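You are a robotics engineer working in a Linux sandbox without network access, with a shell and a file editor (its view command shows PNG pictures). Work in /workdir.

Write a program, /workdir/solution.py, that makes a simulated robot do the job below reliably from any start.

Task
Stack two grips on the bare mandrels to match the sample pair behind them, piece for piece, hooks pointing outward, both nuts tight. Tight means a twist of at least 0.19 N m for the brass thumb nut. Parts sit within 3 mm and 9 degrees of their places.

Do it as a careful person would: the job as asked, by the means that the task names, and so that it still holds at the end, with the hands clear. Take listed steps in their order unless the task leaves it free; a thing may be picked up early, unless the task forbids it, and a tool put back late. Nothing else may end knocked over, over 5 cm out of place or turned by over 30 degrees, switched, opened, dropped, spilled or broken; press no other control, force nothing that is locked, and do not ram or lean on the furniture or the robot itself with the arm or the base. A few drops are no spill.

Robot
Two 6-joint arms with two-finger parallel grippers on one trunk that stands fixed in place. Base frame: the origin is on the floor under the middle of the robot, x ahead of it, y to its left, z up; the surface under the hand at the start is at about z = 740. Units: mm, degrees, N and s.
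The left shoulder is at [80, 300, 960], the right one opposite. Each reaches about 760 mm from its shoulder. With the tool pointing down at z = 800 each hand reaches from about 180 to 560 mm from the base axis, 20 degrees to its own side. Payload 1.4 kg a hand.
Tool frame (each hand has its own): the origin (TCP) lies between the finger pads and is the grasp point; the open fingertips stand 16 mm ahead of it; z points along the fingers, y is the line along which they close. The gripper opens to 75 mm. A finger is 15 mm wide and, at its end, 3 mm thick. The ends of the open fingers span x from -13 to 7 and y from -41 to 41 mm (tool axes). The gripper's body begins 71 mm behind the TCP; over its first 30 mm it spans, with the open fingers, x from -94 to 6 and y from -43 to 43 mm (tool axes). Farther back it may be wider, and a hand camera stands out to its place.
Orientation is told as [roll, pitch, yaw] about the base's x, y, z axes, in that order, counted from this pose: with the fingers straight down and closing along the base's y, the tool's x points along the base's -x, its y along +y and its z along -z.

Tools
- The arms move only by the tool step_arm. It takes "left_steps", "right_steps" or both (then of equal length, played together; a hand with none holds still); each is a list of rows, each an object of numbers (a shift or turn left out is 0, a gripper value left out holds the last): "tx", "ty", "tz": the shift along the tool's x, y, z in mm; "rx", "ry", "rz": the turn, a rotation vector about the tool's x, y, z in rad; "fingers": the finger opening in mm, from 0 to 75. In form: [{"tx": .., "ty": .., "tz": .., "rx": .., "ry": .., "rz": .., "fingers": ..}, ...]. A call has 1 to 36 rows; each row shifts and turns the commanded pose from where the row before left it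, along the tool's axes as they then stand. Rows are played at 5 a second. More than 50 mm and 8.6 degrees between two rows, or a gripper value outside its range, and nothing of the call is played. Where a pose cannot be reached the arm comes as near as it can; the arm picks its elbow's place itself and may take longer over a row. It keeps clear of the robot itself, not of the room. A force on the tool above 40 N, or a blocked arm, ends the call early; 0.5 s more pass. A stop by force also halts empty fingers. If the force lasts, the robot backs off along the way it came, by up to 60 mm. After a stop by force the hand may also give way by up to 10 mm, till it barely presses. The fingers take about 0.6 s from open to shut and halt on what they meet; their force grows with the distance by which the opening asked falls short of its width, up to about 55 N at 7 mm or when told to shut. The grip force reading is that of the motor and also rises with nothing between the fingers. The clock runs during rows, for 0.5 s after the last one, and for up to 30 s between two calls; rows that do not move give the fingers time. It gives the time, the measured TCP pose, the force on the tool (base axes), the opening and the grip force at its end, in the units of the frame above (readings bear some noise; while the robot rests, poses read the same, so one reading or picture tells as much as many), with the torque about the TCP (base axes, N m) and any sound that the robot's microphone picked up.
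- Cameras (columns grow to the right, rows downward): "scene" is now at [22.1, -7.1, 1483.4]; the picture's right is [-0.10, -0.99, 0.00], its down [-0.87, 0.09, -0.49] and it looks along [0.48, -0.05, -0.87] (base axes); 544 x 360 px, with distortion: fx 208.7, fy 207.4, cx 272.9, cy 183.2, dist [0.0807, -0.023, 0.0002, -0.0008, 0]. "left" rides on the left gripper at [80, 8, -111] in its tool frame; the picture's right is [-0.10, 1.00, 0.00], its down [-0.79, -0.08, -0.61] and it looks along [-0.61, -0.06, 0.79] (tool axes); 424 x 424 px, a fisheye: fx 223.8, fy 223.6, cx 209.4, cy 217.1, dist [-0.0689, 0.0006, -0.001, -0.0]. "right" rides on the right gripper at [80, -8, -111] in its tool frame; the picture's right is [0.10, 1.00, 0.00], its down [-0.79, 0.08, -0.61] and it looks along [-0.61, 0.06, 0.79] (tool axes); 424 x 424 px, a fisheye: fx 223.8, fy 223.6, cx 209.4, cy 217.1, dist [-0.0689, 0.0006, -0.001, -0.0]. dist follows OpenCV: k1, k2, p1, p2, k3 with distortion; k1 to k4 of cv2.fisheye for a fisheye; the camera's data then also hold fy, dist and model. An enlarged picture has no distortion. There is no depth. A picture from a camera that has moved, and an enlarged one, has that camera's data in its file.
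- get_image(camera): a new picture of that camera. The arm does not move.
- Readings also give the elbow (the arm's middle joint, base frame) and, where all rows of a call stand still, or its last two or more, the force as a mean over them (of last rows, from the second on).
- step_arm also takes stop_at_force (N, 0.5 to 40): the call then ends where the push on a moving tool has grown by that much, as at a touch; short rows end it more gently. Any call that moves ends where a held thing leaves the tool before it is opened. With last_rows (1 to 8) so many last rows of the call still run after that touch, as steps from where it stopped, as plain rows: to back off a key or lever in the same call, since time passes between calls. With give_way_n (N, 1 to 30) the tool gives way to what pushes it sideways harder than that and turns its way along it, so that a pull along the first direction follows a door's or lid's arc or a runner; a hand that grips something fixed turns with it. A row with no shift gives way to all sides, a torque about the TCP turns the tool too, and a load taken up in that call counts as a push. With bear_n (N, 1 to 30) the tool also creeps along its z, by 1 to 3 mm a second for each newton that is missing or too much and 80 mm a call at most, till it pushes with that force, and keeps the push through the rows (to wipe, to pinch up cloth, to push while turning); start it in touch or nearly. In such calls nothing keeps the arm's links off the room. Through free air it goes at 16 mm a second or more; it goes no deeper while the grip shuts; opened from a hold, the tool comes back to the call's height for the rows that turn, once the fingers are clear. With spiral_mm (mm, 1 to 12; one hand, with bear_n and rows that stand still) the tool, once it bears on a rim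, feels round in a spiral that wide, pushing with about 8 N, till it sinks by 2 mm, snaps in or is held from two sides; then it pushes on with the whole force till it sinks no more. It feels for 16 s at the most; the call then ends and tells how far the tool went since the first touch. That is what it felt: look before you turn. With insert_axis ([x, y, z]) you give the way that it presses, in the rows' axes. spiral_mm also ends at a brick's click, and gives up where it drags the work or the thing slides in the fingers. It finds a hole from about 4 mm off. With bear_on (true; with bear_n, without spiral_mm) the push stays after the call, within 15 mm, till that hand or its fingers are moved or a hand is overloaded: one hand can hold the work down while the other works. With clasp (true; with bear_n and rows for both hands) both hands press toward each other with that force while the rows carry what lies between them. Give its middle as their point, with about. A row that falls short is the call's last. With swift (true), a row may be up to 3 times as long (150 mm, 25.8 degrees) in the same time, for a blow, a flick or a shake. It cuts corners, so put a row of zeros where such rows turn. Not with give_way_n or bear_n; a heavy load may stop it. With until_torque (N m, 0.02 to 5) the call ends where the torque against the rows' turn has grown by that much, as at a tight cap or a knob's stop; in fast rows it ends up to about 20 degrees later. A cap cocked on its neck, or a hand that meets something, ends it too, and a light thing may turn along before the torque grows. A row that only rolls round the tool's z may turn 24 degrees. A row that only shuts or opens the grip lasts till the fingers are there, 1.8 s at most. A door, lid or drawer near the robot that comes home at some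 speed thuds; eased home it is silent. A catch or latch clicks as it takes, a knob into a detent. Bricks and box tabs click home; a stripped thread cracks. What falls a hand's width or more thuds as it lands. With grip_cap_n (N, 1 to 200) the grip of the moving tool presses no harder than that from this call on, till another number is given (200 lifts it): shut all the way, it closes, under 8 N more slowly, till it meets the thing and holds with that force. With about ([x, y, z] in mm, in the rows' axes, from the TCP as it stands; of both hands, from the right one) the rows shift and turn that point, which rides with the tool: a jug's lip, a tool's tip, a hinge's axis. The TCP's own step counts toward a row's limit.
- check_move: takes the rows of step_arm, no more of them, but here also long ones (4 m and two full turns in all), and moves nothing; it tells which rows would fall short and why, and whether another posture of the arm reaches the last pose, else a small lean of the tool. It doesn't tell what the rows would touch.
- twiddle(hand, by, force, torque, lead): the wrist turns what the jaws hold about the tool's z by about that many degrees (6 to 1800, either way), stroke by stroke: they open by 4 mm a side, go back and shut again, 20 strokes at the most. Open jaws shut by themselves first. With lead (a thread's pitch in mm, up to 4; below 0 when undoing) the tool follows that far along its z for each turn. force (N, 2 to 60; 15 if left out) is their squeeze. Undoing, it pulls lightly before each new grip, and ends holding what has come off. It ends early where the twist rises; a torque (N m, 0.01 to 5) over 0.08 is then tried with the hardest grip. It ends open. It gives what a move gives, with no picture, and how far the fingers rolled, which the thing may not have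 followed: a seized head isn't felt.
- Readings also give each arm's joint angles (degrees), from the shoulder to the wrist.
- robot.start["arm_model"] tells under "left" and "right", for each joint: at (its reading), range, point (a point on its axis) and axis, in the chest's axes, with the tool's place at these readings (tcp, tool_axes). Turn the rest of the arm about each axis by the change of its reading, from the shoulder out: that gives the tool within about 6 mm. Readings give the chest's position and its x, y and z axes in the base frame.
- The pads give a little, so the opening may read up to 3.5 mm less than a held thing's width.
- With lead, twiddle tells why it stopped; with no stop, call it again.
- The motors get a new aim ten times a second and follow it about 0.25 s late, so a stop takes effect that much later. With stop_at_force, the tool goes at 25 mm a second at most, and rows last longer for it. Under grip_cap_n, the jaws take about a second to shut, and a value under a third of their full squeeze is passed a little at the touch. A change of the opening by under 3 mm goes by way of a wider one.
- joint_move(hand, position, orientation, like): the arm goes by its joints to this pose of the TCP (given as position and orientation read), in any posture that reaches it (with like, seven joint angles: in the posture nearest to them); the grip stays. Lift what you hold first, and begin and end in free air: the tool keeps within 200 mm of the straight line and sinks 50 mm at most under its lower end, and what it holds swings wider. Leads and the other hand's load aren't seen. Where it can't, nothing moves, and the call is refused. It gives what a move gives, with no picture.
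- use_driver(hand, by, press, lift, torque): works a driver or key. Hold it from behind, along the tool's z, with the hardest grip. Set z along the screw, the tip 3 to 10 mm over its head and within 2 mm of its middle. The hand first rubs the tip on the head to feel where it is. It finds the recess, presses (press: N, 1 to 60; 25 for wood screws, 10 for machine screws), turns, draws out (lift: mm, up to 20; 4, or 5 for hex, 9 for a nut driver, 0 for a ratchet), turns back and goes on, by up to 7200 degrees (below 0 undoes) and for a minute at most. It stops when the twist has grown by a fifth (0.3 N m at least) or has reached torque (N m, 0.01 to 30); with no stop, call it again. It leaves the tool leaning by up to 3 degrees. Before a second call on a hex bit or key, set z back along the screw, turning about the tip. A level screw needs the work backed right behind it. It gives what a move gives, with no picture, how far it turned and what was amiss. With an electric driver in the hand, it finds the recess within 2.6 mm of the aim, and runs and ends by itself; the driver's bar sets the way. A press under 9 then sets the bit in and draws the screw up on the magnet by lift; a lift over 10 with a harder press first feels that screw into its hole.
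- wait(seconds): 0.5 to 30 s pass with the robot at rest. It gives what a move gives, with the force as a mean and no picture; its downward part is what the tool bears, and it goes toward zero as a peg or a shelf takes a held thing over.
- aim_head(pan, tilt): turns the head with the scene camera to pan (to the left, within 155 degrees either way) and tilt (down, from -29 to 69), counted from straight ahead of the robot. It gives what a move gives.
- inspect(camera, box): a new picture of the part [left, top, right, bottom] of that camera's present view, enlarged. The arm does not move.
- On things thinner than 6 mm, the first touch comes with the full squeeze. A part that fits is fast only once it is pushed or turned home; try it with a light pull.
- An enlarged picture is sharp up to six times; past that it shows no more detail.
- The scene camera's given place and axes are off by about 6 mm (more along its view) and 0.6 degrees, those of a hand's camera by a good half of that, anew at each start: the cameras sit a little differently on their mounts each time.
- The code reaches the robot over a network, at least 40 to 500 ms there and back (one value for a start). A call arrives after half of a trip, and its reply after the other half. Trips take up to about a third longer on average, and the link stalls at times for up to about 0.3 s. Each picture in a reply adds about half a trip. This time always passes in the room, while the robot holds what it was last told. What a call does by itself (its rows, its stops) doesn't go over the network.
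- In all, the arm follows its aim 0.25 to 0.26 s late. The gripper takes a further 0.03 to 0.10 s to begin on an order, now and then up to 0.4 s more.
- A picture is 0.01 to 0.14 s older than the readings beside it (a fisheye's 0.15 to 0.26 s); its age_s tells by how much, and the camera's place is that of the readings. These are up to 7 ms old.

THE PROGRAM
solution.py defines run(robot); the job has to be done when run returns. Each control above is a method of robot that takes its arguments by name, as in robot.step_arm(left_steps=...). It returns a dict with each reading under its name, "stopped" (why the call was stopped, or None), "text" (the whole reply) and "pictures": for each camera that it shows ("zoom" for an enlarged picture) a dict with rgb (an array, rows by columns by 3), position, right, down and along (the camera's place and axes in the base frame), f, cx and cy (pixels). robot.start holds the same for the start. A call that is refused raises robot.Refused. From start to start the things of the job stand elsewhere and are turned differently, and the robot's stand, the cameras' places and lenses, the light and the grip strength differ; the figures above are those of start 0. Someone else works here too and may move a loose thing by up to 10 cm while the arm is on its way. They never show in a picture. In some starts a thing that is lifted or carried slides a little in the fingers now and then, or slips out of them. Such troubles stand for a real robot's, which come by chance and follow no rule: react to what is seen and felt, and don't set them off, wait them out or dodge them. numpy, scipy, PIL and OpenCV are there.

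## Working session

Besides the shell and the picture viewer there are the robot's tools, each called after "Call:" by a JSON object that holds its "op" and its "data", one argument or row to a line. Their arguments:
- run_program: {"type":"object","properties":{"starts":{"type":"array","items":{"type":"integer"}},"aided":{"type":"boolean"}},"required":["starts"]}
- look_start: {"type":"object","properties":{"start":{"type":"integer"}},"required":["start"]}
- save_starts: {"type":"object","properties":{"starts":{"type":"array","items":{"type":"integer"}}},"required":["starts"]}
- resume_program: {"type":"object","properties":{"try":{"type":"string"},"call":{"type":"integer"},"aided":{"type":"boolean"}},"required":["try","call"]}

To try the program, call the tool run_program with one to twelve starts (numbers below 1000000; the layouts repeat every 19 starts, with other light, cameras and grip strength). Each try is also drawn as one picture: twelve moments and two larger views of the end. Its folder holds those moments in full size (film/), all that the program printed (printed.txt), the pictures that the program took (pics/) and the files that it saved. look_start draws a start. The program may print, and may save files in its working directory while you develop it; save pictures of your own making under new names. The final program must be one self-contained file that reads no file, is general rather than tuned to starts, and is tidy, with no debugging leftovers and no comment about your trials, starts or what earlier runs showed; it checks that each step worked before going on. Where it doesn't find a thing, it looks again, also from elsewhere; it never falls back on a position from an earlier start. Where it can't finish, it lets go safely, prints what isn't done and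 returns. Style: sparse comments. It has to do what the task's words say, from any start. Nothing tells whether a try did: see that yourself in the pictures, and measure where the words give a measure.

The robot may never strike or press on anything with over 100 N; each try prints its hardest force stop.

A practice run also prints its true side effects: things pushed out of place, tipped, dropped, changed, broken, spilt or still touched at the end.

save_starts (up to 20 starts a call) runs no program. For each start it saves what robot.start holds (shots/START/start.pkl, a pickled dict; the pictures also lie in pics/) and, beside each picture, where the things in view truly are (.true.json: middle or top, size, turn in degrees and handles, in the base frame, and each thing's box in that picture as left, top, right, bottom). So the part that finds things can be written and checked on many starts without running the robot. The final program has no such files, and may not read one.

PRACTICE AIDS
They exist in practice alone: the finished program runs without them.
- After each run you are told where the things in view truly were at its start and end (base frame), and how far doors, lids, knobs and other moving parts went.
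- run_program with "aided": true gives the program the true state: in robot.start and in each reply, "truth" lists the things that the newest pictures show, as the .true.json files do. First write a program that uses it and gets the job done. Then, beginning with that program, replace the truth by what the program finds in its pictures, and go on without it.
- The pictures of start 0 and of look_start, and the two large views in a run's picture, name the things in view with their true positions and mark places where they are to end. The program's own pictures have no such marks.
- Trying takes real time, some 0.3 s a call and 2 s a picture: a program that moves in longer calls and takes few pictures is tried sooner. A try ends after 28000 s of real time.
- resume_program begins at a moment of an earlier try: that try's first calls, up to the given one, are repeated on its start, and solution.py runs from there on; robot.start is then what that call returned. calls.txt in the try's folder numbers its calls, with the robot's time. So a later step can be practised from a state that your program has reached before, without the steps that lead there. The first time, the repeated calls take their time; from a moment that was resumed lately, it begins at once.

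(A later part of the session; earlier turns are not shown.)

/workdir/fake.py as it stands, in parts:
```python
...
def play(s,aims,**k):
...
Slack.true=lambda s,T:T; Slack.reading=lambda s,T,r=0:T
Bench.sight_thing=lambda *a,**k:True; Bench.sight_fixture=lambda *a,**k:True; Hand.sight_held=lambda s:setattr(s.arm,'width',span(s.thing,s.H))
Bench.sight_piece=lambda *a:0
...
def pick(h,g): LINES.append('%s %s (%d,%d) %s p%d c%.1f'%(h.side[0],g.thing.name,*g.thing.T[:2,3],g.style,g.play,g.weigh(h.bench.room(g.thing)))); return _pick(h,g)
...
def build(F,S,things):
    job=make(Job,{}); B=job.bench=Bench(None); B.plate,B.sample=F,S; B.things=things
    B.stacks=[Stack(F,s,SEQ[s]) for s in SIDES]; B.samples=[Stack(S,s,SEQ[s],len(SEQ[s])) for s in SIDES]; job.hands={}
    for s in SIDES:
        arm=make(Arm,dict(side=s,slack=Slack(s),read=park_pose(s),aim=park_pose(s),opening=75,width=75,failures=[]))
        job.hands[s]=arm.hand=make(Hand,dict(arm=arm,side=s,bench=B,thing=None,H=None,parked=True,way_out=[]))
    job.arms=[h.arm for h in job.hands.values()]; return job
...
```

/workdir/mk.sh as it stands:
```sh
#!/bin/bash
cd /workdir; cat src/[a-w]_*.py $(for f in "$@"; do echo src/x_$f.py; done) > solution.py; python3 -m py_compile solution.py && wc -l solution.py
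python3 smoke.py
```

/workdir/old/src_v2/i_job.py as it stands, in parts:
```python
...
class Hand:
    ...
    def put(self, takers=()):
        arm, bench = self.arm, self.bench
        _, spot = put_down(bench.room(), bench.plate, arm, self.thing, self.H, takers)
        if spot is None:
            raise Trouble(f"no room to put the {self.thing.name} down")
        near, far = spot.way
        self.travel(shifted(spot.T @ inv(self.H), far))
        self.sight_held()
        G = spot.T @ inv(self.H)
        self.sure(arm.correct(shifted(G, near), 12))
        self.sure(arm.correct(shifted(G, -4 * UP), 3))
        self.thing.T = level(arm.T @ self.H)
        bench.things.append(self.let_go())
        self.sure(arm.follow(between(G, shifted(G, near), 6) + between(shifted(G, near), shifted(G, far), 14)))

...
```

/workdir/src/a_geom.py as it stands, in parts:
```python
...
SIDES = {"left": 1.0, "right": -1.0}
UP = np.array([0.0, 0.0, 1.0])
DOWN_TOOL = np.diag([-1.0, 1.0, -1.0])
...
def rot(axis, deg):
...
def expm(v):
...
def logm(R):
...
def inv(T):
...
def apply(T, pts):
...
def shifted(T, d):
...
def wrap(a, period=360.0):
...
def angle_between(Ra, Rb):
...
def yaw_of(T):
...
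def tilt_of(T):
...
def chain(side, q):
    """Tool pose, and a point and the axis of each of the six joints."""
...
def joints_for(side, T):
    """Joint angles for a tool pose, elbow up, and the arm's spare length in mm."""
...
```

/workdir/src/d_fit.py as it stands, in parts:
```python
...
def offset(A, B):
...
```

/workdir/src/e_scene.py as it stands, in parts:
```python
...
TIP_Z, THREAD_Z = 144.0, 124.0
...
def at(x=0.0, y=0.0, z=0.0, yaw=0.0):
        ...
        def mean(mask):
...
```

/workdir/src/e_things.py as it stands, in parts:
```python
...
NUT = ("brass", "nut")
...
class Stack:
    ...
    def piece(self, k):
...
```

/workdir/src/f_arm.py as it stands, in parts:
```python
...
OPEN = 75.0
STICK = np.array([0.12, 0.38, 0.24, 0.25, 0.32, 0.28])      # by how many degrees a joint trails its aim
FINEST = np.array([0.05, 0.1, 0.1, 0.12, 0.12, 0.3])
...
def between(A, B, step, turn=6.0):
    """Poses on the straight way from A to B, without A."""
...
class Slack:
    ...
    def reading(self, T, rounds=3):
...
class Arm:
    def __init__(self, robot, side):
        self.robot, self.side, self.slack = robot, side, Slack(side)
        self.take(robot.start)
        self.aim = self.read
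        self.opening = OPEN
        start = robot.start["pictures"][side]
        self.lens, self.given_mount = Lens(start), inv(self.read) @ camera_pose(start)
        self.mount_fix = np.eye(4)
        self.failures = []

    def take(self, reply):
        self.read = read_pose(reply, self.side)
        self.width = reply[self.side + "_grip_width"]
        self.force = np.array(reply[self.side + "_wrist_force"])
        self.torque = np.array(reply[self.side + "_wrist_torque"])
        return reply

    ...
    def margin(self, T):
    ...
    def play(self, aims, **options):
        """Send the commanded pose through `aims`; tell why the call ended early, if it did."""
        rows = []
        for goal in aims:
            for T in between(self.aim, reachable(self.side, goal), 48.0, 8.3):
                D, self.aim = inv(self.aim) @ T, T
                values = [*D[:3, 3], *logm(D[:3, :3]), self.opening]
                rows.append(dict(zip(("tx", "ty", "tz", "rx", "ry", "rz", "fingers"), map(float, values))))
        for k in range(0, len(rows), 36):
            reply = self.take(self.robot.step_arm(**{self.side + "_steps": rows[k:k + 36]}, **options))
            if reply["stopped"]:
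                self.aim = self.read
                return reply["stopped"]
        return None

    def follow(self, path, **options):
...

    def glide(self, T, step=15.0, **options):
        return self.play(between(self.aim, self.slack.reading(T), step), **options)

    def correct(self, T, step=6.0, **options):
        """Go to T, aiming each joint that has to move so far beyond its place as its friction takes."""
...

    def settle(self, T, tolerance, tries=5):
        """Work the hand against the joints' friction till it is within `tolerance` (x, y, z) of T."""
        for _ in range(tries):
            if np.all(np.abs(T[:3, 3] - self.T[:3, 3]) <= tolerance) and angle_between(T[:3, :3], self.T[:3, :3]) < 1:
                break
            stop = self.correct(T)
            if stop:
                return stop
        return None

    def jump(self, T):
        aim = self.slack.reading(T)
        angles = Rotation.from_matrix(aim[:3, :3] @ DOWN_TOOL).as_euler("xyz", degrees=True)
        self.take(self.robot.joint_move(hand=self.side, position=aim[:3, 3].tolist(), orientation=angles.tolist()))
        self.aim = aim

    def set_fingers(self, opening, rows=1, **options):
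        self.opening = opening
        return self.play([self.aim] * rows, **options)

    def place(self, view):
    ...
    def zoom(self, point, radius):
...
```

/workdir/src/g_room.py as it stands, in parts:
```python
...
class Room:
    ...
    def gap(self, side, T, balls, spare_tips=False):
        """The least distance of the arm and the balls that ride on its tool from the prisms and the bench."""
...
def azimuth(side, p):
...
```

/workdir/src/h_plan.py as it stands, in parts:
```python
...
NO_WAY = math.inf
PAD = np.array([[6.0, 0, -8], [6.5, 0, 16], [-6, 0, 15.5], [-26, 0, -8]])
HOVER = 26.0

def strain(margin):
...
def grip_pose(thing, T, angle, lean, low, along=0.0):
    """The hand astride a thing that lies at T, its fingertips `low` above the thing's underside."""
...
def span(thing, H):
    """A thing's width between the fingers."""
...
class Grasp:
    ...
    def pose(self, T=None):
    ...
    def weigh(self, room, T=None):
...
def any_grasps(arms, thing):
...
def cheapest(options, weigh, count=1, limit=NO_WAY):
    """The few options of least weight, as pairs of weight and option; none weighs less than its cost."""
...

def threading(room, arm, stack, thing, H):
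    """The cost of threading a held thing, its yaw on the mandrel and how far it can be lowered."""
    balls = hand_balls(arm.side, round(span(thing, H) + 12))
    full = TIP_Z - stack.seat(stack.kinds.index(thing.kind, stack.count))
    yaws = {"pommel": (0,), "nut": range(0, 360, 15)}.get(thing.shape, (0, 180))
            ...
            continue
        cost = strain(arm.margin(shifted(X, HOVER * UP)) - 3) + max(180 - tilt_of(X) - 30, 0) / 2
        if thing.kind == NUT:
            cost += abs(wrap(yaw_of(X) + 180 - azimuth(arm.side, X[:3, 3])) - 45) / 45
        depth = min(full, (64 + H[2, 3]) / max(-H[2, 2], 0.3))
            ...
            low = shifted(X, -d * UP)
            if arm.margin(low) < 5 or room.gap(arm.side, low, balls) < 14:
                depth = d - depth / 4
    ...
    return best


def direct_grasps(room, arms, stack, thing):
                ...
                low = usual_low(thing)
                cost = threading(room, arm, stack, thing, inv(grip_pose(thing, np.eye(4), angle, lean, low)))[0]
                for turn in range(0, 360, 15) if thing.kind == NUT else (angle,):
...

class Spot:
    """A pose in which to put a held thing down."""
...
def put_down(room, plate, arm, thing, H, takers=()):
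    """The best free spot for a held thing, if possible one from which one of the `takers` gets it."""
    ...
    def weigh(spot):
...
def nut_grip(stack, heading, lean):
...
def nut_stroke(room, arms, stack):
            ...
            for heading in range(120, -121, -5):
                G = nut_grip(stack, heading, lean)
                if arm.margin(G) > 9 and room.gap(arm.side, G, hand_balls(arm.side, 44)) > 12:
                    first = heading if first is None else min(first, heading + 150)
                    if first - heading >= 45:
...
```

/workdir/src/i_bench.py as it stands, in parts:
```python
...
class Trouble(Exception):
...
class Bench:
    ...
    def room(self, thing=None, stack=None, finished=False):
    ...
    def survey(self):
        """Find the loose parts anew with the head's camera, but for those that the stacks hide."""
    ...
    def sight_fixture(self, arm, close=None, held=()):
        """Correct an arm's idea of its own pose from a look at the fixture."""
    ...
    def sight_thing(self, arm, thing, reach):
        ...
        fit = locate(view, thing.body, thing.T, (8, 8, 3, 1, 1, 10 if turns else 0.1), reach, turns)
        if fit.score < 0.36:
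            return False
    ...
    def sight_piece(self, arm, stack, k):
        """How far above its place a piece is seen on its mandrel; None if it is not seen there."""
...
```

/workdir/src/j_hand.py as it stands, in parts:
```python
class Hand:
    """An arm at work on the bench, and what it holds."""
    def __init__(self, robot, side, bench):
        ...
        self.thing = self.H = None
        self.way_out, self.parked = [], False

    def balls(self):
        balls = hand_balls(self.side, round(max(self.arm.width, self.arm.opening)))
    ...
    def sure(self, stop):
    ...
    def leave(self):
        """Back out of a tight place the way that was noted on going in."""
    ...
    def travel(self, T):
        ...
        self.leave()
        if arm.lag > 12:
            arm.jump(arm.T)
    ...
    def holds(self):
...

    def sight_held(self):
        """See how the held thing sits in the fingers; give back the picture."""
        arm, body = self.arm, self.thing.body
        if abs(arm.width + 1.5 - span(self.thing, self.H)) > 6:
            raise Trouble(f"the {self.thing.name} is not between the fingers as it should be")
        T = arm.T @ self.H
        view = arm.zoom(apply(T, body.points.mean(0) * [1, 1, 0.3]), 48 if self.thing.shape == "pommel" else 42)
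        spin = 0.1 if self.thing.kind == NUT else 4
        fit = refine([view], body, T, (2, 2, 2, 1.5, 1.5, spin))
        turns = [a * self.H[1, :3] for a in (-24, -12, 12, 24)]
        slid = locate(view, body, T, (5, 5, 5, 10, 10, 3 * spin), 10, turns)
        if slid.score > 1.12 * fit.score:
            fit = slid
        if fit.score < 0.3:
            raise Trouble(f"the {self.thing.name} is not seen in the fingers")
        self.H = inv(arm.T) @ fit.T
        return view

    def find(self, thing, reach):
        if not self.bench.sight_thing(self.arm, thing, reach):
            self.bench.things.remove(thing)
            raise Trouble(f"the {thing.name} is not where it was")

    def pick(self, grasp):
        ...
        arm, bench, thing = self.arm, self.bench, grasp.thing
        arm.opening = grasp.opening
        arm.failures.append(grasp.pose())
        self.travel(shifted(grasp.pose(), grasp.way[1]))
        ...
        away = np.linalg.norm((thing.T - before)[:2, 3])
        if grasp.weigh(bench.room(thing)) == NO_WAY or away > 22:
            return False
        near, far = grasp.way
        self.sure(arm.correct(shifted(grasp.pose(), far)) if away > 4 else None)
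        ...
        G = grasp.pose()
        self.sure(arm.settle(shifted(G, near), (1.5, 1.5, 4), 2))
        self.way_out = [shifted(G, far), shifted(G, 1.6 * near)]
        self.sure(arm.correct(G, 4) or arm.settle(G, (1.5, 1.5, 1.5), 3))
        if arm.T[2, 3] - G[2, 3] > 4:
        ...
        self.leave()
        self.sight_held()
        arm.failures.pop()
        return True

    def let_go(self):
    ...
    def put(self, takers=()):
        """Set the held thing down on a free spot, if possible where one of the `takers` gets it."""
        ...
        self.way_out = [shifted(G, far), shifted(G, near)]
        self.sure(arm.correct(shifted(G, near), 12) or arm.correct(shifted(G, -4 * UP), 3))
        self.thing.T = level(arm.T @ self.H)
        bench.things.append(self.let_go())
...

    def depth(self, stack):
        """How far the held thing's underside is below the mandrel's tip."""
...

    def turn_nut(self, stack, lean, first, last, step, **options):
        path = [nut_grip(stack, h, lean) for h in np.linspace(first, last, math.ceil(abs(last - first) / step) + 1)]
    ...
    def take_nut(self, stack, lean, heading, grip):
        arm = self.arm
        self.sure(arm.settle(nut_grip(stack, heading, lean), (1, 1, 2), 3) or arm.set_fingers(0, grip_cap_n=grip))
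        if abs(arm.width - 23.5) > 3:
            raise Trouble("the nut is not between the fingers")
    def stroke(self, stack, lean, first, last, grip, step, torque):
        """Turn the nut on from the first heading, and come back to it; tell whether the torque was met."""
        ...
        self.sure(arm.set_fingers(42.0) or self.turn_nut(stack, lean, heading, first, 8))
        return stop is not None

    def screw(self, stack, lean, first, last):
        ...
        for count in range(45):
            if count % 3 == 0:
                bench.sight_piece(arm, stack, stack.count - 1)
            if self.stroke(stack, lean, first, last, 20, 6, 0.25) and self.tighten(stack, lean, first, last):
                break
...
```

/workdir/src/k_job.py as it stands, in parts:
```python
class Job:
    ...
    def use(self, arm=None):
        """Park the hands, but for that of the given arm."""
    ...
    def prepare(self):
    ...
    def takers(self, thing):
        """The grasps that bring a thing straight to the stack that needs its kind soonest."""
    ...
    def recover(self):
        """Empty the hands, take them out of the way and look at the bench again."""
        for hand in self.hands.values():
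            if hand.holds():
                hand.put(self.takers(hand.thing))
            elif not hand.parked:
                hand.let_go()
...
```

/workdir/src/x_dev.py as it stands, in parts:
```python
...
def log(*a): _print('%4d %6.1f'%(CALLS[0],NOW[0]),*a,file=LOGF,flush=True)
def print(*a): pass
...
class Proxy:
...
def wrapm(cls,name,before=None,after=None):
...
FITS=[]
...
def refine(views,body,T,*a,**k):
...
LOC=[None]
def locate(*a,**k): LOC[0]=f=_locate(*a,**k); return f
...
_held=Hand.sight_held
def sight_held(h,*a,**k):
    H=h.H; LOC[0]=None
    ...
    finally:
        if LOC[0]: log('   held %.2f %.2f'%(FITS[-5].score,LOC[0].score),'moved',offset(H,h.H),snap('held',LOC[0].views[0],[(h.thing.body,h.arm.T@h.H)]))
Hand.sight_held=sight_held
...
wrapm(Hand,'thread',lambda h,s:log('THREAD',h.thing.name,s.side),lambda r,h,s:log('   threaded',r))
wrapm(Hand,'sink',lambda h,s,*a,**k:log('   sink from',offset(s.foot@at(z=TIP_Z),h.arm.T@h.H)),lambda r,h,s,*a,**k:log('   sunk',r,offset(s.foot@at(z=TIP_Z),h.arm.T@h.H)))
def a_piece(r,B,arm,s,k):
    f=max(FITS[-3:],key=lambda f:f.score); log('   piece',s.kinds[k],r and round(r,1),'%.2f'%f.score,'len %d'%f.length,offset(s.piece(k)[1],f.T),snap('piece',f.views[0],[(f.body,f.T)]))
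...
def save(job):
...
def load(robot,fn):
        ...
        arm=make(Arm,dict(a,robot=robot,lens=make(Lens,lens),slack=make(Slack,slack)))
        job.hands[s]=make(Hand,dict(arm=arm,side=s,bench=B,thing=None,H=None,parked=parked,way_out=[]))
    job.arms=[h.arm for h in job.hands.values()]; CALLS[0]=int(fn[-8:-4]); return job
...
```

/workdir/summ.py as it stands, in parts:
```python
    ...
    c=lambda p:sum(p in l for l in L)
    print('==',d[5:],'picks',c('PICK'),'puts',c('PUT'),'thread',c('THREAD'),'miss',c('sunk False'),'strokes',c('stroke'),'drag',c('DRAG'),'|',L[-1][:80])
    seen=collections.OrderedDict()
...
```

```bash
cd /workdir; cat > lg.sh <<'E'
#!/bin/bash
# lg.sh run start from to [all]
awk -v a=$3 -v b=$4 '$1+0>=a && $1+0<=b' runs/$1_start$2/log.txt | { if [ -z "$5" ]; then grep -v -E " play | corr "; else cat; fi; } | sed -E 's/ Q .*//; s/ +/ /g; s/\[ /[/g; s/^ ?([0-9]+) [0-9.]+/\1/; s/array//g; s/; the commanded.*//' | cut -c1-${W:-120}
E
chmod +x lg.sh; ./lg.sh 027 29 1018 1046; echo; ./lg.sh 027 34 305 326 | cut -c1-100; echo; ./lg.sh 027 30 703 713 all; ./lg.sh 027 29 762 770 all
```

```text
1019 see dark pommel True 0.41 off [-0.4 0.7 -0.1 -0.3 -0. 0.2] -> [-0.4 0.8 0.2] d0310
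1027 held 0.43 0.50 moved [-1.6 0.3 0.1 -1. 2.2 1.6] d0311
1027 THREAD dark pommel left
1027 threaded False
1027 PUT dark pommel
1029 held 0.49 0.48 moved [0.4 0. -0.3 -0. 0. 0.1] d0312
1031 let go [312.3 -70.4 739.6]
1033 put at [312.3 -70.4]
1033 STEP real 1540 [6, 8]
1033 PICK left dark pommel [312.3 -70.4] 120 (180, 30, 7.0, 0) 10 way (([0., 0., 12.]), ([0. , 0. , 52.9]))
1035 see dark pommel True 0.51 off [-0.6 1.3 0.3 -0.2 1. -2.3] -> [-0.6 1.1 -2.3] d0313
1037 see dark pommel True 0.42 off [1. 0.1 0.2 -0.1 1.5 0.1] -> [1. 0. 0.1] d0314
1045 TROUBLE the dark pommel is not seen in the fingers
1045 held 0.09 0.19 moved [0. 0. 0. 0. 0. 0.] d0315
1045 PUT dark pommel

305 piece ('red', 'ring') -1.3 0.52 len 58 [0.6 0.2 -1.3 0. 0.1 -1. ] d0104
305 threaded True
305 STEP real 545 [1, 6]
306 PICK left pale pommel [442.9 335.3] -169 (180, 20, 7.0, 0) 10 way (([0., 0., 12.]), ([0. , 0. , 
308 see pale pommel True 0.48 off [-3.1 -3.8 -1.6 -0.1 -0.4 0. ] -> [-2.7 -3.2 0. ] d0105
311 see pale pommel False 0.31 off [0.1 -0.3 -0. -0.1 -0.7 0.4] -> [0. 0. 0.] d0106
311 TROUBLE the pale pommel is not where it was
311 let go None
320 SURVEY 10 [('dark long block', 454, -302, 64), ('dark pommel', 492, 151, 59), ('brass nut', 706,
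320 STEP real 591 [1, 6]
320 PICK left pale pommel [442.9 335.3] -169 (180, 35, 7.0, 0) 10 way (([0., 0., 12.]), ([0. , 0. , 
322 see pale pommel True 0.40 off [-4.8 -2.6 -0.7 -0. -0.2 0.6] -> [-3.9 -2.2 0.7] d0107
325 see pale pommel False 0.29 off [-0.3 -1.3 0.7 -0.2 0.3 0.7] -> [0. 0. 0.] d0108
325 TROUBLE the pale pommel is not where it was
325 let go None

703 play r 1 T [494.7 -62.1 904.9] lag [0.4 -0.7 2.8] [0.3 -1.3 0.2] F [7.6 1.6 3.6] Mz 0.02 w 24.2
704 play r 24 T [487.8 -50.7 905.1] lag [-2. 1.4 -0.6] [1. -0.4 0.6] F [-5.7 -5.8 -3.8] Mz 0.09 w 24.2
705 play r 1 T [485.8 -53.2 907.4] lag [-4. -1.1 1.6] [0.4 -0.1 0.3] F [-1.6 -1.6 -0.7] Mz 0.02 w 42.1
706 play r 18 T [491. -61.5 909.2] lag [-3.6 -1.2 3.6] [0.1 -0.5 0.2] F [-6.9 -1.7 -2.6] Mz -0.03 w 42.1
706 stroke False (20, 6, 0.25) gap 0.00
707 play r 1 T [489.4 -63.1 904.6] lag [-4.9 -1.4 2.6] [-0. -0.4 0.3] F [-1.5 -0.5 -0.3] Mz -0.02 w 42.1
707 corr [-5.2 -2.6 -1.1]
708 play r 1 T [489.3 -62.7 904.9] lag [-4.6 -1.8 2.7] [-0.3 -0.5 0.2] F [-0.9 -0.1 0.5] Mz 0.01 w 42.1
708 corr [-5.3 -2.3 -0.8]
709 play r 1 T [490. -63.3 905.2] lag [-4.1 -2.3 2.8] [-0. -0.4 0.3] F [-9.4 -2.7 -2.5] Mz -0.05 w 42.1
709 corr [-4.6 -2.9 -0.5]
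710 play r 1 T [494.5 -62.3 905. ] lag [0.4 -1.3 2.9] [0.4 -1.4 0.2] F [6.1 1.5 1.7] Mz 0.06 w 24.2
711 !! None stopped in row 24 (right hand): the held thing left the tool
711 play r 24 T [473.5 -39.6 904.2] lag [0. 0. 0.] [0. 0. 0.] F [-5.3 -3. -1.7] Mz -0.04 w 0.1
712 play r 1 T [475.3 -42.2 904.7] lag [1.9 -2.6 0.5] [-0.5 -0.4 -0.3] F [2.1 1.3 0.7] Mz 0.03 w 41.9
713 play r 18 T [497.7 -64. 911. ] lag [3.1 -3.8 5.5] [-0.2 -0.9 -0.5] F [-9.4 -3.7 -2.7] Mz -0.07 w 41.9
713 stroke True (20, 6, 0.25) gap 0.00
762 play r 1 T [277.1 85.4 774.4] lag [-0.4 2.5 0.4] [-0.3 0. 0.4] F [1.2 0.9 -1.2] Mz 0.02 w 43.9
762 corr [0.8 1.9 1.8]
763 play r 5 T [275.4 85.8 762.5] lag [-1. 5.2 6.2] [0.5 -0.6 0.6] F [-0.7 -3. 1.3] Mz 0.05 w 43.9
763 corr [-0.8 2.3 1.9]
764 play r 1 T [273.9 83.9 760.7] lag [0.1 6. 6.9] [0.6 -0.8 0.4] F [-0.7 -1.4 1.4] Mz 0.04 w 43.9
764 corr [-2.3 0.4 0.1]
765 play r 1 T [274.7 83.8 760. ] lag [-0.3 3.7 5.3] [0. -0.5 0.4] F [-0.6 -1.3 1.3] Mz -0.01 w 43.9
765 corr [-1.6 0.3 -0.6]
766 play r 2 T [276.5 84.8 761.1] lag [-0.2 1.5 -1. ] [-0.5 -0. 0.3] F [-2.1 -1.9 -0.8] Mz -0.06 w 43.9
766 corr [0.2 1.3 0.5]
767 play r 1 T [277. 85.9 762.8] lag [0.3 2.5 0.7] [-0.2 -0.2 0.2] F [0.7 4. -0.5] Mz -0.06 w 24.1
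768 !! None stopped in row 5 (right hand): the held thing left the tool
768 play r 5 T [276.8 84.3 797.9] lag [0. 0. 0.] [0. 0. 0.] F [-2.4 -5.1 0. ] Mz -0.10 w 0.1
768 TROUBLE the right arm stopped: stopped in row 5 (right hand): the held thing left the tool
768 let go [278.3 87. 775.1]
769 play r 2 T [276.3 84.7 798.3] lag [-0.5 0.4 0.4] [0. 0. 0.] F [-0.3 -0.7 -0.6] Mz -0.01 w 18.1
770 play r 5 T [274.7 80.4 793.6] lag [-1.6 -3.1 -3.5] [-0.5 0.2 -0. ] F [1.8 2.6 -1.9] Mz -0.02 w 18.1
```

```bash
cd /workdir; python3 mont.py v/a.png 4 0.62 runs/027_start29/d031{1,4,5,6}.jpg runs/027_start34/d010{5,6,7,8}.jpg; python3 -c "
import cv2;print(cv2.imread('v/a.png').shape)"
```

```text
(526, 1052, 3)
```

View /workdir/v/a.png

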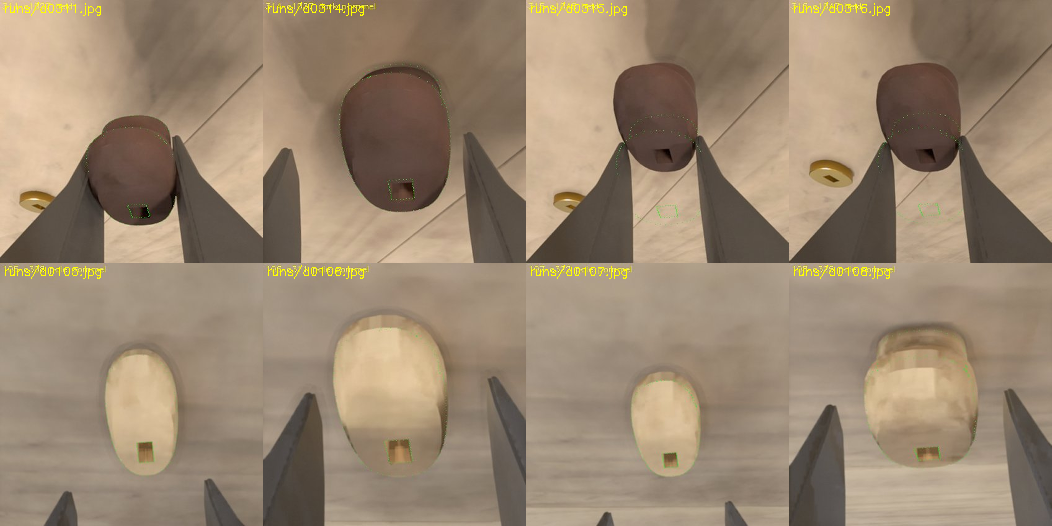

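```bash
cd /workdir; cat > k32.py <<'E'
import sys,re,collections,numpy as np
d=sys.argv[1]; C=[l.split() for l in open(d+'/calls.txt') if l[0].isdigit()]
t={int(c[0]):float(c[1]) for c in C}; name={int(c[0]):c[3] for c in C}; rows={}
for l in open(d+'/log.txt'):
    w=l.split()
    if len(w)>4 and w[2]=='play': rows[int(w[0])]=int(w[4])
S=collections.Counter(); N=collections.Counter()
for k in sorted(t)[1:]:
    dt=t[k]-t[k-1]; key=name[k]
    if key=='step_arm':
        r=min(rows.get(k,36),36); S['rows']+=r*.2; dt-=r*.2; key='step after '+name[k-1]
        if dt>3: key='long '+key
    S[key]+=dt; N[key]+=1
print({k:(N[k],round(v)) for k,v in S.items()})
E
python3 k32.py runs/027_start30; grep -E "SCREW|stroke|piece \('brass', 'nut" runs/027_start31/log.txt | awk '/SCREW/{printf "\n%s %s:",$4,$5} /stroke/{printf " %s%s", ($4=="True"?"T":"."), ($5=="(200,"?"H":"")} /piece/{printf " [%s %s]",$6,$7}'; echo; grep -E "SCREW|stroke|piece \('brass', 'nut" runs/027_start3[045]/log.txt | awk '/SCREW/{printf "\n%s %s:",$(NF-4),$(NF-3)} /stroke/{printf "%s%s", (/True/?"T":"."), (/\(200,/?"H":"")} /piece/{match($0,/\) [^ ]+ [^ ]+/); printf "[%s]",substr($0,RSTART+2,RLENGTH-2)}'; echo;  grep -h -B4 "stroke.*200," runs/027_start3[01]/log.txt | grep -E "!!|play . (3|2)[0-9] " | sed -E 's/ Q .*//; s/ +/ /g' | cut -c1-150
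```

```text
{'joint_move': (3, 7), 'inspect': (197, 66), 'aim_head': (1, 1), 'get_image': (55, 17), 'rows': (0, 1130), 'long step after inspect': (12, 66), 'step after get_image': (50, 78), 'step after step_arm': (562, 466), 'long step after get_image': (3, 16), 'step after inspect': (125, 125), 'long step after step_arm': (20, 85), 'step after joint_move': (1, 1)}
 [0.5 0.57]
left left: [-0.0 0.43] . . . [0.7 0.43] . . . [0.2 0.41] . . . [0.2 0.41] . . . [-0.2 0.39] . . . [-0.1 0.39] . T TH [-0.2 0.39] [1.4 0.61]
right right: [0.5 0.69] . . . [0.5 0.63] . . . [0.6 0.63] . . . [0.4 0.65] . . . [0.5 0.54] T .H [0.7 0.54] . . [0.3 0.58] . . . [0.1 0.55] T TH [0.3 0.56]
[-0.1 0.58]
right right:[0.2 0.62]...[-0.4 0.56]...[-0.8 0.46]...[-0.4 0.60]...[-0.5 0.53]...[-0.5 0.55].TTH[0.9 0.62][1.4 0.63]
left left:[0.9 0.49]...[0.3 0.44]...[0.3 0.45]...[0.5 0.46]...[-0.9 0.37]...[-0.2 0.39]...[-0.1 0.42]...[0.9 0.39]...[-0.2 0.39]...[0.1 0.38]...[0.0 0.41].TTH[0.9 0.35][-0.4 0.45]
right right:[0.5 0.63]...[0.3 0.57]...[-0.9 0.47]...[-0.8 0.46]...[-0.2 0.48]...[-0.7 0.45]...[-0.6 0.48].TTH[0.6 0.62][0.8 0.54]
left left:[1.9 0.60]...[1.7 0.53]...[1.3 0.44]...[2.0 0.47]...[1.9 0.45]...[1.5 0.40]...[0.8 0.32]TTH[0.8 0.37][0.3 0.57]
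left right:[1.1 0.46]...[0.7 0.47]...[0.8 0.42]...[None 0.23]...[None 0.27]...[1.0 0.40]...[0.6 0.43]...[-0.1 0.48]...[-0.5 0.43]...[0.5 0.43]...[0.4 0.45]...[None 0.22]...[0.3 0.43]...[0.4 0.45]...[0.5 0.47]TTH[0.4 0.44][0.9 0.56]
left left:[2.2 0.62]...[None 0.21]...[None 0.27]...[None 0.25]...[None 0.27].
left left:[-0.6 0.37].
left left:[0.2 0.43]...[0.6 0.45]...[0.6 0.48]...[0.8 0.47]TTH[-0.9 0.31]
 718 1332.2 !! None stopped in row 3 (right hand): the torque grew by the amount asked; the commanded pose is now the measured one
 718 1332.2 play r 35 T [494.5 -63.1 905.4] lag [0. 0. 0.] [0. 0. 0.] F [-2. 0.2 -0.7] Mz -0.04 w 23.8
1024 2044.7 !! None stopped in row 3 (left hand): the torque grew by the amount asked; the commanded pose is now the measured one
1024 2044.7 play l 35 T [490.9 62.3 906. ] lag [0. 0. 0.] [0. 0. 0.] F [-5.4 4.8 -1.3] Mz -0.06 w 23.7
1025 1803.3 !! None stopped in row 3 (left hand): the torque grew by the amount asked; the commanded pose is now the measured one
1025 1803.3 play l 35 T [488.4 75.4 903.1] lag [0. 0. 0.] [0. 0. 0.] F [0. 1.4 0.4] Mz -0.10 w 23.5
1235 2231.3 play r 35 T [487. -45.5 907.4] lag [1.4 0.6 0.2] [-0. -0.4 0.8] F [-1.7 -1.7 -1. ] Mz 0.06 w 23.7
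1283 2335.7 !! None stopped in row 10 (right hand): the torque grew by the amount asked; the commanded pose is now the measured one
1283 2335.7 play r 35 T [489.2 -48.3 903.9] lag [0. 0. 0.] [0. 0. 0.] F [ 0.1 -1.3 -1.1] Mz 0.07 w 23.7
```

```bash
cd /workdir; W=105 ./lg.sh 027 29 249 258 all | grep -v corr | tail -7; W=105 ./lg.sh 027 33 56 63 all | grep -v corr | tail -8; W=125 ./lg.sh 027 31 790 802 all | grep -v corr | tail -14;  python3 - <<'E'
import glob
n=[];
for f in glob.glob('runs/027*/log.txt'):
    k=0;st=0
    for l in open(f):
        if 'sink from' in l: k=0; z=float(l.split('[')[1].split(']')[0].split()[2])
        if ' play ' in l: k+=1
        if 'sunk' in l and -20<z<-4: n.append(k if 'True' in l else -k)
import collections;print(collections.Counter(n))
E
ls runs/027_start29/film | head -3
```

```text
257 !! None stopped in row 9 (left hand): the held thing left the tool
257 play l 35 T [523.6 253.2 816.3] lag [0. 0. 0.] [0. 0. 0.] F [0.3 0.2 0.2] Mz 0.04 w 6.4
257 TROUBLE the left arm stopped: stopped in row 9 (left hand): the held thing left the tool
257 PUT steel ferrule
258 play l 28 T [384.4 -31. 804.8] lag [-0.7 -0.3 3.8] [-0.2 0. -0.2] F [-0.9 1.5 0.1] Mz 0.00 w 0.0
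258 TROUBLE the steel ferrule is not between the fingers as it should be
258 let go [384.3 -33.6 787.7]
61 PUT brass ring
62 !! None stopped in row 27 (left hand): the held thing left the tool
62 play l 36 T [398.6 -6.3 871.4] lag [0. 0. 0.] [0. 0. 0.] F [5. -4.5 -0.8] Mz 0.02 w 12.4
62 TROUBLE the left arm stopped: stopped in row 27 (left hand): the held thing left the tool
62 PUT brass ring
63 play l 12 T [279. -68.1 797.1] lag [1.8 0.4 4.1] [-0.3 0. 0.4] F [-1.2 3.6 1.9] Mz 0.01 w 0.0
63 TROUBLE the brass ring is not between the fingers as it should be
63 let go [281.7 -64.3 775.3]
795 play l 1 T [350. 17.5 760.9] lag [-0.6 -0.6 4.4] [-0.5 -0.3 0.1] F [0.2 0.2 1.2] Mz -0.02 w 47.9
796 play l 1 T [349.1 17.7 760. ] lag [-1.5 -0.4 3.5] [-0.4 -0.1 0.2] F [2.3 -0.5 2.1] Mz -0.11 w 26.8
797 play l 4 T [346.8 20.5 790.1] lag [-4.4 2.1 -2.9] [0.4 0.8 0.2] F [-0.6 0.1 -2.7] Mz 0.01 w 26.8
798 held 0.62 0.62 moved [0.4 -0.5 0.1 -0.4 0.1 -0.3] d0317
798 THREAD brass ring left
799 !! None stopped in row 12 (left hand): the held thing left the tool
799 play l 12 T [466.8 94.3 948.6] lag [0. 0. 0.] [0. 0. 0.] F [9.3 -2. 2.3] Mz -0.01 w 0.0
799 TROUBLE the left arm stopped: stopped in row 12 (left hand): the held thing left the tool
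799 let go [467.3 89. 928.8]
800 play l 2 T [466. 95. 947.9] lag [-0.8 0.6 -0.7] [0.2 0.3 -0. ] F [-0.5 0.1 -1.4] Mz 0.00 w 18.0
801 play l 2 T [490.2 82.6 948.9] lag [-1.8 1.4 3. ] [-0.2 -0.5 0.1] F [-7.9 1.6 -2.7] Mz 0.00 w 18.0
802 piece ('brass', 'ring') None 0.13 len 54 [0.2 0.4 -3.9 -0. -0. 0.2] d0318
802 TROUBLE the brass ring is not on its mandrel
802 let go None
Counter({1: 77, 5: 1, 6: 1})
00_0s.png
01_49s.png
02_102s.png
```

```bash
cd /workdir; python3 - <<'E'
def sub(fn,a,b,n=1):
    s=open(fn).read(); assert a in s,(fn,a); open(fn,'w').write(s.replace(a,b,n))
def cut(fn,a,b,new):
    s=open(fn).read(); i=s.index(a); k=s.index(b,i) if b else len(s); open(fn,'w').write(s[:i]+new+s[k:])
F='src/f_arm.py'
sub(F,'''                D, self.aim = inv(self.aim) @ T, T
                values = [*D[:3, 3], *logm(D[:3, :3]), self.opening]
''','''                D = inv(self.aim) @ T
                shift, turn = D[:3, 3].round(1), logm(D[:3, :3]).round(4)       # as finely as the robot takes them
                self.aim = self.aim @ pose(expm(turn), shift)
                values = [*shift, *turn, self.opening]
''')
sub(F,'''                self.aim = self.read
                return reply["stopped"]''','''                self.aim, self.aim_known = self.read, False
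                return reply["stopped"]''')
sub(F,'''        self.aim = self.read
        self.opening = OPEN''','''        self.aim, self.aim_known = self.read, False
        self.opening = OPEN''')
sub(F,'''        self.width = reply[''','''        self.joints = [float(a) for a in reply[self.side + "_joint angles"]]
        self.width = reply[''')
cut(F,'    def glide(','    def settle(','''    def correct(self, T, step=6.0):
        """Go straight to T, aiming each joint that has to move so far ahead as its friction takes."""
        path = [joints_for(self.side, X)[0] for X in between(self.read, self.slack.reading(T), step)]
        now, aim = (joints_for(self.side, X)[0] for X in (self.read, self.aim))
        way = np.sign(path[-1] - now)
        lead = way * np.clip(way * (aim - now), STICK, STICK + 0.3)
        lead = np.where(np.abs(path[-1] - now) > FINEST, lead, aim - path[-1])
        return self.play([chain(self.side, q + lead)[0] for q in path]) or ("it fell short" if self.lag > 25 else None)

''')
cut(F,'    def jump(','    def set_fingers(','''    def jump(self, T):
        self.aim = self.slack.reading(T)
        angles = Rotation.from_matrix(self.aim[:3, :3] @ DOWN_TOOL).as_euler("xyz", degrees=True)
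        reply = self.robot.joint_move(hand=self.side, position=self.aim[:3, 3].tolist(), orientation=angles.tolist(),
                                      like=self.joints)
        self.aim_known = not self.take(reply)["stopped"]

''')
sub(F,'''    def settle(self, T, tolerance, tries=5):
        """Work the hand against the joints' friction till it is within `tolerance` (x, y, z) of T."""
        for _ in range(tries):
            if np.all(np.abs(T[:3, 3] - self.T[:3, 3]) <= tolerance) and angle_between(T[:3, :3], self.T[:3, :3]) < 1:
                break
''','''    def settle(self, T, tolerance, tries, H=np.eye(4)):
        """Correct the hand's pose till the frame H on it is within `tolerance`, in its own axes, of its place."""
        for _ in range(tries):
            if np.all(np.abs(offset(T @ H, self.T @ H)) <= [*tolerance, 1.5, 1.5, 1.5]):
                break
''')
F='src/h_plan.py'
sub(F,'def threading(room, arm, stack, thing, H):','def threading(room, arm, stack, thing, H, spare=0):')
sub(F,'strain(arm.margin(shifted(X, HOVER * UP)) - 3)','strain(arm.margin(shifted(X, HOVER * UP)) + 2 - spare)')
sub(F,'''            cost += abs(wrap(yaw_of(X) + 180 - azimuth(arm.side, X[:3, 3])) - 45) / 45''','''            cost += abs(wrap(yaw_of(X) - 90 * SIDES[arm.side])) / 60''')
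sub(F,'if arm.margin(low) < 5 or room.gap(arm.side, low, balls) < 14:','if arm.margin(low) < 2 + spare or room.gap(arm.side, low, balls) < 10 + spare:')
sub(F,'inv(grip_pose(thing, np.eye(4), angle, lean, low)))[0]','inv(grip_pose(thing, np.eye(4), angle, lean, low)), 4)[0]')
sub(F,'HOVER = 26.0','HOVER = 24.0')
sub(F,'''class Spot:''','''class TipGuess:
    """Odds on where a mandrel's tip truly is, beside the place at which the hand's camera shows it."""

    PLACES = np.mgrid[-4:4.1:0.25, -4:4.1:0.25].reshape(2, -1).T

    def __init__(self, found_before, play):
        self.play = np.array(play)
        likeliest = sum(found_before, np.zeros(2)) / (len(found_before) + 0.7)
        self.odds = np.exp(-np.linalg.norm(self.PLACES - likeliest, axis=1) / 0.7)

    def caught(self, aside):
        return 1 / (1 + (((self.PLACES - aside) / self.play) ** 2).sum(1) ** 2)

    def best(self):
        return max(self.PLACES, key=lambda aside: self.odds @ self.caught(aside))

    def missed(self, aside):
        self.odds *= 1 - 0.9 * self.caught(aside)


class Spot:''')
F='src/i_bench.py'
sub(F,'if fit.score < 0.36:','if fit.score < (0.33 if reach > 8 else 0.25):')
F='src/j_hand.py'
sub(F,'''        self.way_out, self.parked = [], False
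''','''        self.way_out, self.parked = [], False
        self.tips_found = {side: [] for side in SIDES}
''')
sub(F,'if arm.lag > 12:','if arm.lag > 12 or not arm.aim_known:')
cut(F,'    def sight_held(','    def find(','''    def sight_held(self):
        """See how the held thing sits in the fingers; give back the picture, or None if that is not plain."""
        arm, body = self.arm, self.thing.body
        if not self.holds():
            raise Trouble(f"the {self.thing.name} is not between the fingers")
        T = arm.T @ self.H
        view = arm.zoom(apply(T, body.points.mean(0) * [1, 1, 0.3]), 48 if self.thing.shape == "pommel" else 42)
        spin = 0.1 if self.thing.kind == NUT else 4
        fit = refine([view], body, T, (2, 2, 2, 1.5, 1.5, spin))
        for reach, turn in ((10, 24), (28, 60)):
            turns = [a * self.H[1, :3] for a in range(-turn, turn + 1, 12) if a]
            slid = locate(view, body, T, (reach / 2,) * 3 + (turn / 2, turn / 2, 3 * spin), reach, turns)
            if slid.score > 1.12 * fit.score and slid.length > 0.5 * fit.length:
                fit = slid
            if fit.score > 0.36:
                break
        if fit.score < 0.26 or abs(arm.width + 1.5 - span(self.thing, inv(arm.T) @ fit.T)) > 6:
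            return None
        self.H = inv(arm.T) @ fit.T
        return view

''')
sub(F,'''        arm.opening = grasp.opening
        arm.failures''','''        grasp.weigh(bench.room(thing))
        arm.opening = grasp.opening
        arm.failures''')
sub(F,'''        self.sure(arm.settle(shifted(G, near), (1.5, 1.5, 4), 2))''','''        self.sure(arm.settle(shifted(G, near), (2, 2, 4), 2, grasp.H))''')
sub(F,'arm.settle(G, (1.5, 1.5, 1.5), 3))','arm.settle(G, (1.8, 1.8, 1.5), 3, grasp.H))')
sub(F,'''        self.sight_held()
        arm.failures.pop()
''','''        if self.sight_held():
            arm.failures.pop()
''')
sub(F,'''        self.sure(arm.correct(shifted(G, near), 12) or arm.correct(shifted(G, -4 * UP), 3))
''','''        self.sure(arm.correct(shifted(G, near), 12))
        arm.correct(shifted(G, -3 * UP), 3)
''')
cut(F,'    def depth(','    def turn_nut(','''    def off_tip(self, stack):
        """Where the held thing's underside is, from the mandrel's tip."""
        return (inv(stack.foot) @ self.arm.T @ self.H)[:3, 3] - TIP_Z * UP

    def over(self, stack, yaw, height, aside=(0, 0)):
        return stack.foot @ at(*aside, TIP_Z + height, yaw) @ inv(self.H)

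    def sight_over(self, stack, yaw):
        """Look at the held thing and the fixture; tell whether the thing still sits well."""
        before, view = self.H, self.sight_held()
        if view and not self.bench.sight_fixture(self.arm, view, [(self.thing.body, self.arm.T @ self.H)]):
            raise Trouble("the fixture is not seen from the hand")
        slid = np.abs(offset(before, self.H))
        return view is not None and slid.max() < 9 and self.arm.margin(self.over(stack, yaw, 4)) > 1

    def catch_tip(self, stack, yaw):
        """Get the held thing's hole onto the mandrel's tip, trying anew beside each miss."""
        arm, nut = self.arm, self.thing.kind == NUT
        guess = TipGuess(self.tips_found[stack.side], (1.2, 1.2) if nut else (3.5, 1.4))
        for _ in range(10):
            aside = guess.best()
            self.sure(arm.correct(self.over(stack, yaw, 10, aside)))
            if not self.sight_over(stack, yaw):
                break
            T = self.over(stack, yaw, 4, aside)
            self.sure(arm.correct(T, 3) or arm.settle(T, (0.6 if nut else 1.5, 0.6, 3), 5, self.H))
            self.sure(arm.correct(self.over(stack, yaw, -12, aside), 3))
            if self.off_tip(stack)[2] < -5.5:
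                return True
            guess.missed(self.off_tip(stack)[:2])
        return False

    def sink(self, stack, depth, enough, wiggles=(), step=4.0):
        """Aim the threaded thing at a depth, wiggling it where it is held up; tell whether it got deep enough."""
        arm = self.arm
        down = shifted(arm.aim, (arm.read[2, 3] - arm.aim[2, 3] - self.off_tip(stack)[2] - depth) * UP)
        self.sure(arm.play(between(arm.aim, down, step)))
        for x, yaw in wiggles:
            if self.off_tip(stack)[2] < -enough:
                break
            axis = pose(stack.foot[:3, :3], (arm.T @ self.H)[:3, 3])
            self.sure(arm.play(between(arm.aim, axis @ at(x, 0, 0, yaw) @ inv(axis) @ down, 1.5, 2)))
        return self.off_tip(stack)[2] < -enough

    def lower_onto(self, stack, yaw, depth):
        if not (self.sight_over(stack, yaw) and self.catch_tip(stack, yaw)):
            return False
        if self.thing.kind == NUT:
            return self.sink(stack, 22, 6)
        enough = min(depth - 4, 31)
        if not self.sink(stack, enough + 11, enough, [(0, 4), (0, -4), (5, 7), (-5, -7), (-9, 0), (9, 0)]):
            return False
        if enough == 31:
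            self.tips_found[stack.side].append(self.off_tip(stack)[:2])
        return depth < 45 or self.sink(stack, depth + 2, enough, step=7.0)

    def thread(self, stack):
        """Thread the held thing onto the stack; tell whether that could be done from this grasp."""
        arm, bench = self.arm, self.bench
        cost, yaw, depth = threading(bench.room(None, stack), arm, stack, self.thing, self.H)
        if cost == NO_WAY:
            return False
        stack.nut_gap = 6.0
        hover = self.over(stack, yaw, HOVER)
        self.travel(hover)
        self.way_out = [hover, hover]
        try:
            if not self.lower_onto(stack, yaw, depth):
                return False
        except Trouble:
            arm.play([arm.aim] * 2)
            if self.holds():
                raise
        thing = self.let_go()
        self.leave()
        if bench.sight_piece(arm, stack, stack.count) is None:
            raise Trouble(f"the {thing.name} is not on its mandrel")
        stack.count += 1
        return True

''')
sub(F,'''        self.sure(arm.settle(nut_grip(stack, heading, lean), (1, 1, 2), 3) or arm.set_fingers(0, grip_cap_n=grip))
''','''        G = nut_grip(stack, heading, lean)
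        self.sure(arm.settle(G, (1.5, 1.5, 2), 4, inv(G) @ stack.piece(-1)[1]) or arm.set_fingers(0, grip_cap_n=grip))
''')
sub(F,'''        return stop is not None
''','''        return "torque" in (stop or "")
''')
sub(F,'''            if count % 3 == 0:
                bench.sight_piece(arm, stack, stack.count - 1)
            if self.stroke(stack, lean, first, last, 20, 6, 0.25)''','''            if self.stroke(stack, lean, first, last, 22, 7, 0.25)''')
sub('src/k_job.py','''            if hand.holds():
                hand.put(self.takers(hand.thing))
''','''            hand.arm.play([hand.arm.aim] * 2)
            if hand.holds():
                hand.put(self.takers(hand.thing))
''')
F='src/x_dev.py'
cut(F,"wrapm(Hand,'sink'","def a_piece","""wrapm(Hand,'sink',after=lambda r,h,s,*a,**k:log('   sunk',r,h.off_tip(s)))
wrapm(TipGuess,'best',after=lambda r,g:log('   aside',r))
wrapm(TipGuess,'missed',lambda g,a:log('   MISS',a))
wrapm(Hand,'catch_tip',after=lambda r,h,s,*a:log('   caught',r,h.off_tip(s)))
""")
sub(F,"log('   held %.2f %.2f'%(FITS[-5].score,LOC[0].score)","log('   held %.2f'%LOC[0].score")
sub(F,"parked=parked,way_out=[]","parked=parked,way_out=[],tips_found={s:[] for s in SIDES}")
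open(F,'a').write('''def verdict():
    out=[]
    for y in sorted({round(t['centre'][1]/10) for t in TRUTH[0] if 'ferrule' in t['name']}):
        out.append(' '.join('%s%d'%(''.join(w[:2] for w in t['name'].split()[::2]),t['centre'][2]-756) for t in sorted(TRUTH[0],key=lambda t:t['centre'][2]) if abs(t['centre'][1]-10*y)<20 and t['centre'][2]>760))
    return out
''')
open('src/x_tq.py','w').write('''_tighten=Hand.tighten
def tighten(h,stack,lean,first,last):
    met=_tighten(h,stack,lean,first,last)
    if met:
        arm=h.arm; h.take_nut(stack,lean,first,200); y0=yaw_of(arm.read); out=[]
        for k in range(0,15):
            arm.follow([nut_grip(stack,first-k,lean)]); mz=arm.torque[2]; arm.robot.get_image(camera=h.side)
            y=[t['yaw'] for t in TRUTH[0] or [] if 'nut' in t['name'] and np.linalg.norm(t['centre'][:2]-stack.foot[:2,3])<5]
            out.append('%.1f/%.2f/%s'%(wrap(y0-yaw_of(arm.read)),mz,'%.1f'%y[0] if y else '-'))
            if mz>.7: break
        log('TQ',*out); arm.set_fingers(42.); h.turn_nut(stack,lean,first-k,first,8)
    return met
Hand.tighten=tighten
''')
s=open('fake.py').read()
s=s.replace("failures=[]))","failures=[],aim_known=True))").replace("parked=True,way_out=[]","parked=True,way_out=[],tips_found={s:[] for s in SIDES}").replace("lambda s:setattr(s.arm,'width',span(s.thing,s.H))","lambda s:setattr(s.arm,'width',span(s.thing,s.H)) or 1")
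open('fake.py','w').write(s)
sub('summ.py',"c('sunk False')","c('MISS'),'stuck',c('sunk False')")
E
export OMP_NUM_THREADS=1; (python3 fake.py v 19 20 > v/f1.txt 2>&1 &  python3 fake.py v 24 25 > v/f2.txt 2>&1; wait); grep -h -E "^[0-9]|Error" v/f1.txt v/f2.txt; ./mk.sh dev tq go
```

```text
19 [9, 8] picks 25 retries 0 sim 845 s cpu 51 
20 [9, 8] picks 23 retries 0 sim 740 s cpu 60 
24 [9, 8] picks 27 retries 0 sim 879 s cpu 71 
25 [9, 8] picks 24 retries 0 sim 770 s cpu 50 
2040 solution.py
undefined: set()
unknown attrs: set()
smoke ok
   0    0.0 /tmp/smoke
```

```bash
cd /workdir; cat > src/x_drop.py <<'E'
def drops(robot):
    job=Job(robot); job.prepare(); B=job.bench; rng=np.random.default_rng(int(os.getcwd()[-2:]))
    for rnd in range(2):
        for t in [t for t in B.things if t.shape!='ring']:
            try:
                g=cheapest(any_grasps(job.arms,t),lambda g:g.weigh(B.room(t)),limit=20)
                if not g: continue
                h=job.use(g[0][1].arm); arm=h.arm
                if not h.pick(g[0][1]): continue
                _,spot=put_down(B.room(finished=True),B.plate,arm,t,h.H,job.takers(t))
                z=rng.uniform(50,170); tilt=rng.choice([0,0,15,30]) if rnd==0 else rng.choice([20,35,45]); G=spot.T@at(z=z)@inv(h.H); G=G@pose(rot('y',tilt*(1 if tilt_of(G)<155 else -1)))
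                while arm.margin(G)<8 and z>30: G=shifted(G,-10*UP); z-=10
                h.travel(G); v=rot('z',rng.uniform(0,360))@[18,0,0]
                arm.opening=arm.width+5; arm.play([shifted(arm.aim,v*k) for k in (1,2,3)])
                log('DROP',t.name,'z %.0f tilt %d'%(z,tilt),spot.T[:2,3]); t.T=shifted(spot.T,v); B.things.append(t); h.thing=None
            except Trouble: job.recover()
        job.use(); log('TILES',CALLS[0]); B.survey(); arm=job.arms[0]; robot.get_image(camera='scene'); pickle.dump((TRUTH[0],B.plate,B.sample),open('truth%d.pkl'%rnd,'wb')); save(job)
_run=run
def run(robot):
    if os.getcwd()[-2:] not in ('40','41','42'): return _run(robot)
    try: drops(Proxy(robot))
    except Exception: log('CRASH',traceback.format_exc())
E
./mk.sh dev tq go drop
```

```text
2062 solution.py
undefined: set()
unknown attrs: set()
smoke ok
   0    0.0 /tmp/smoke
```

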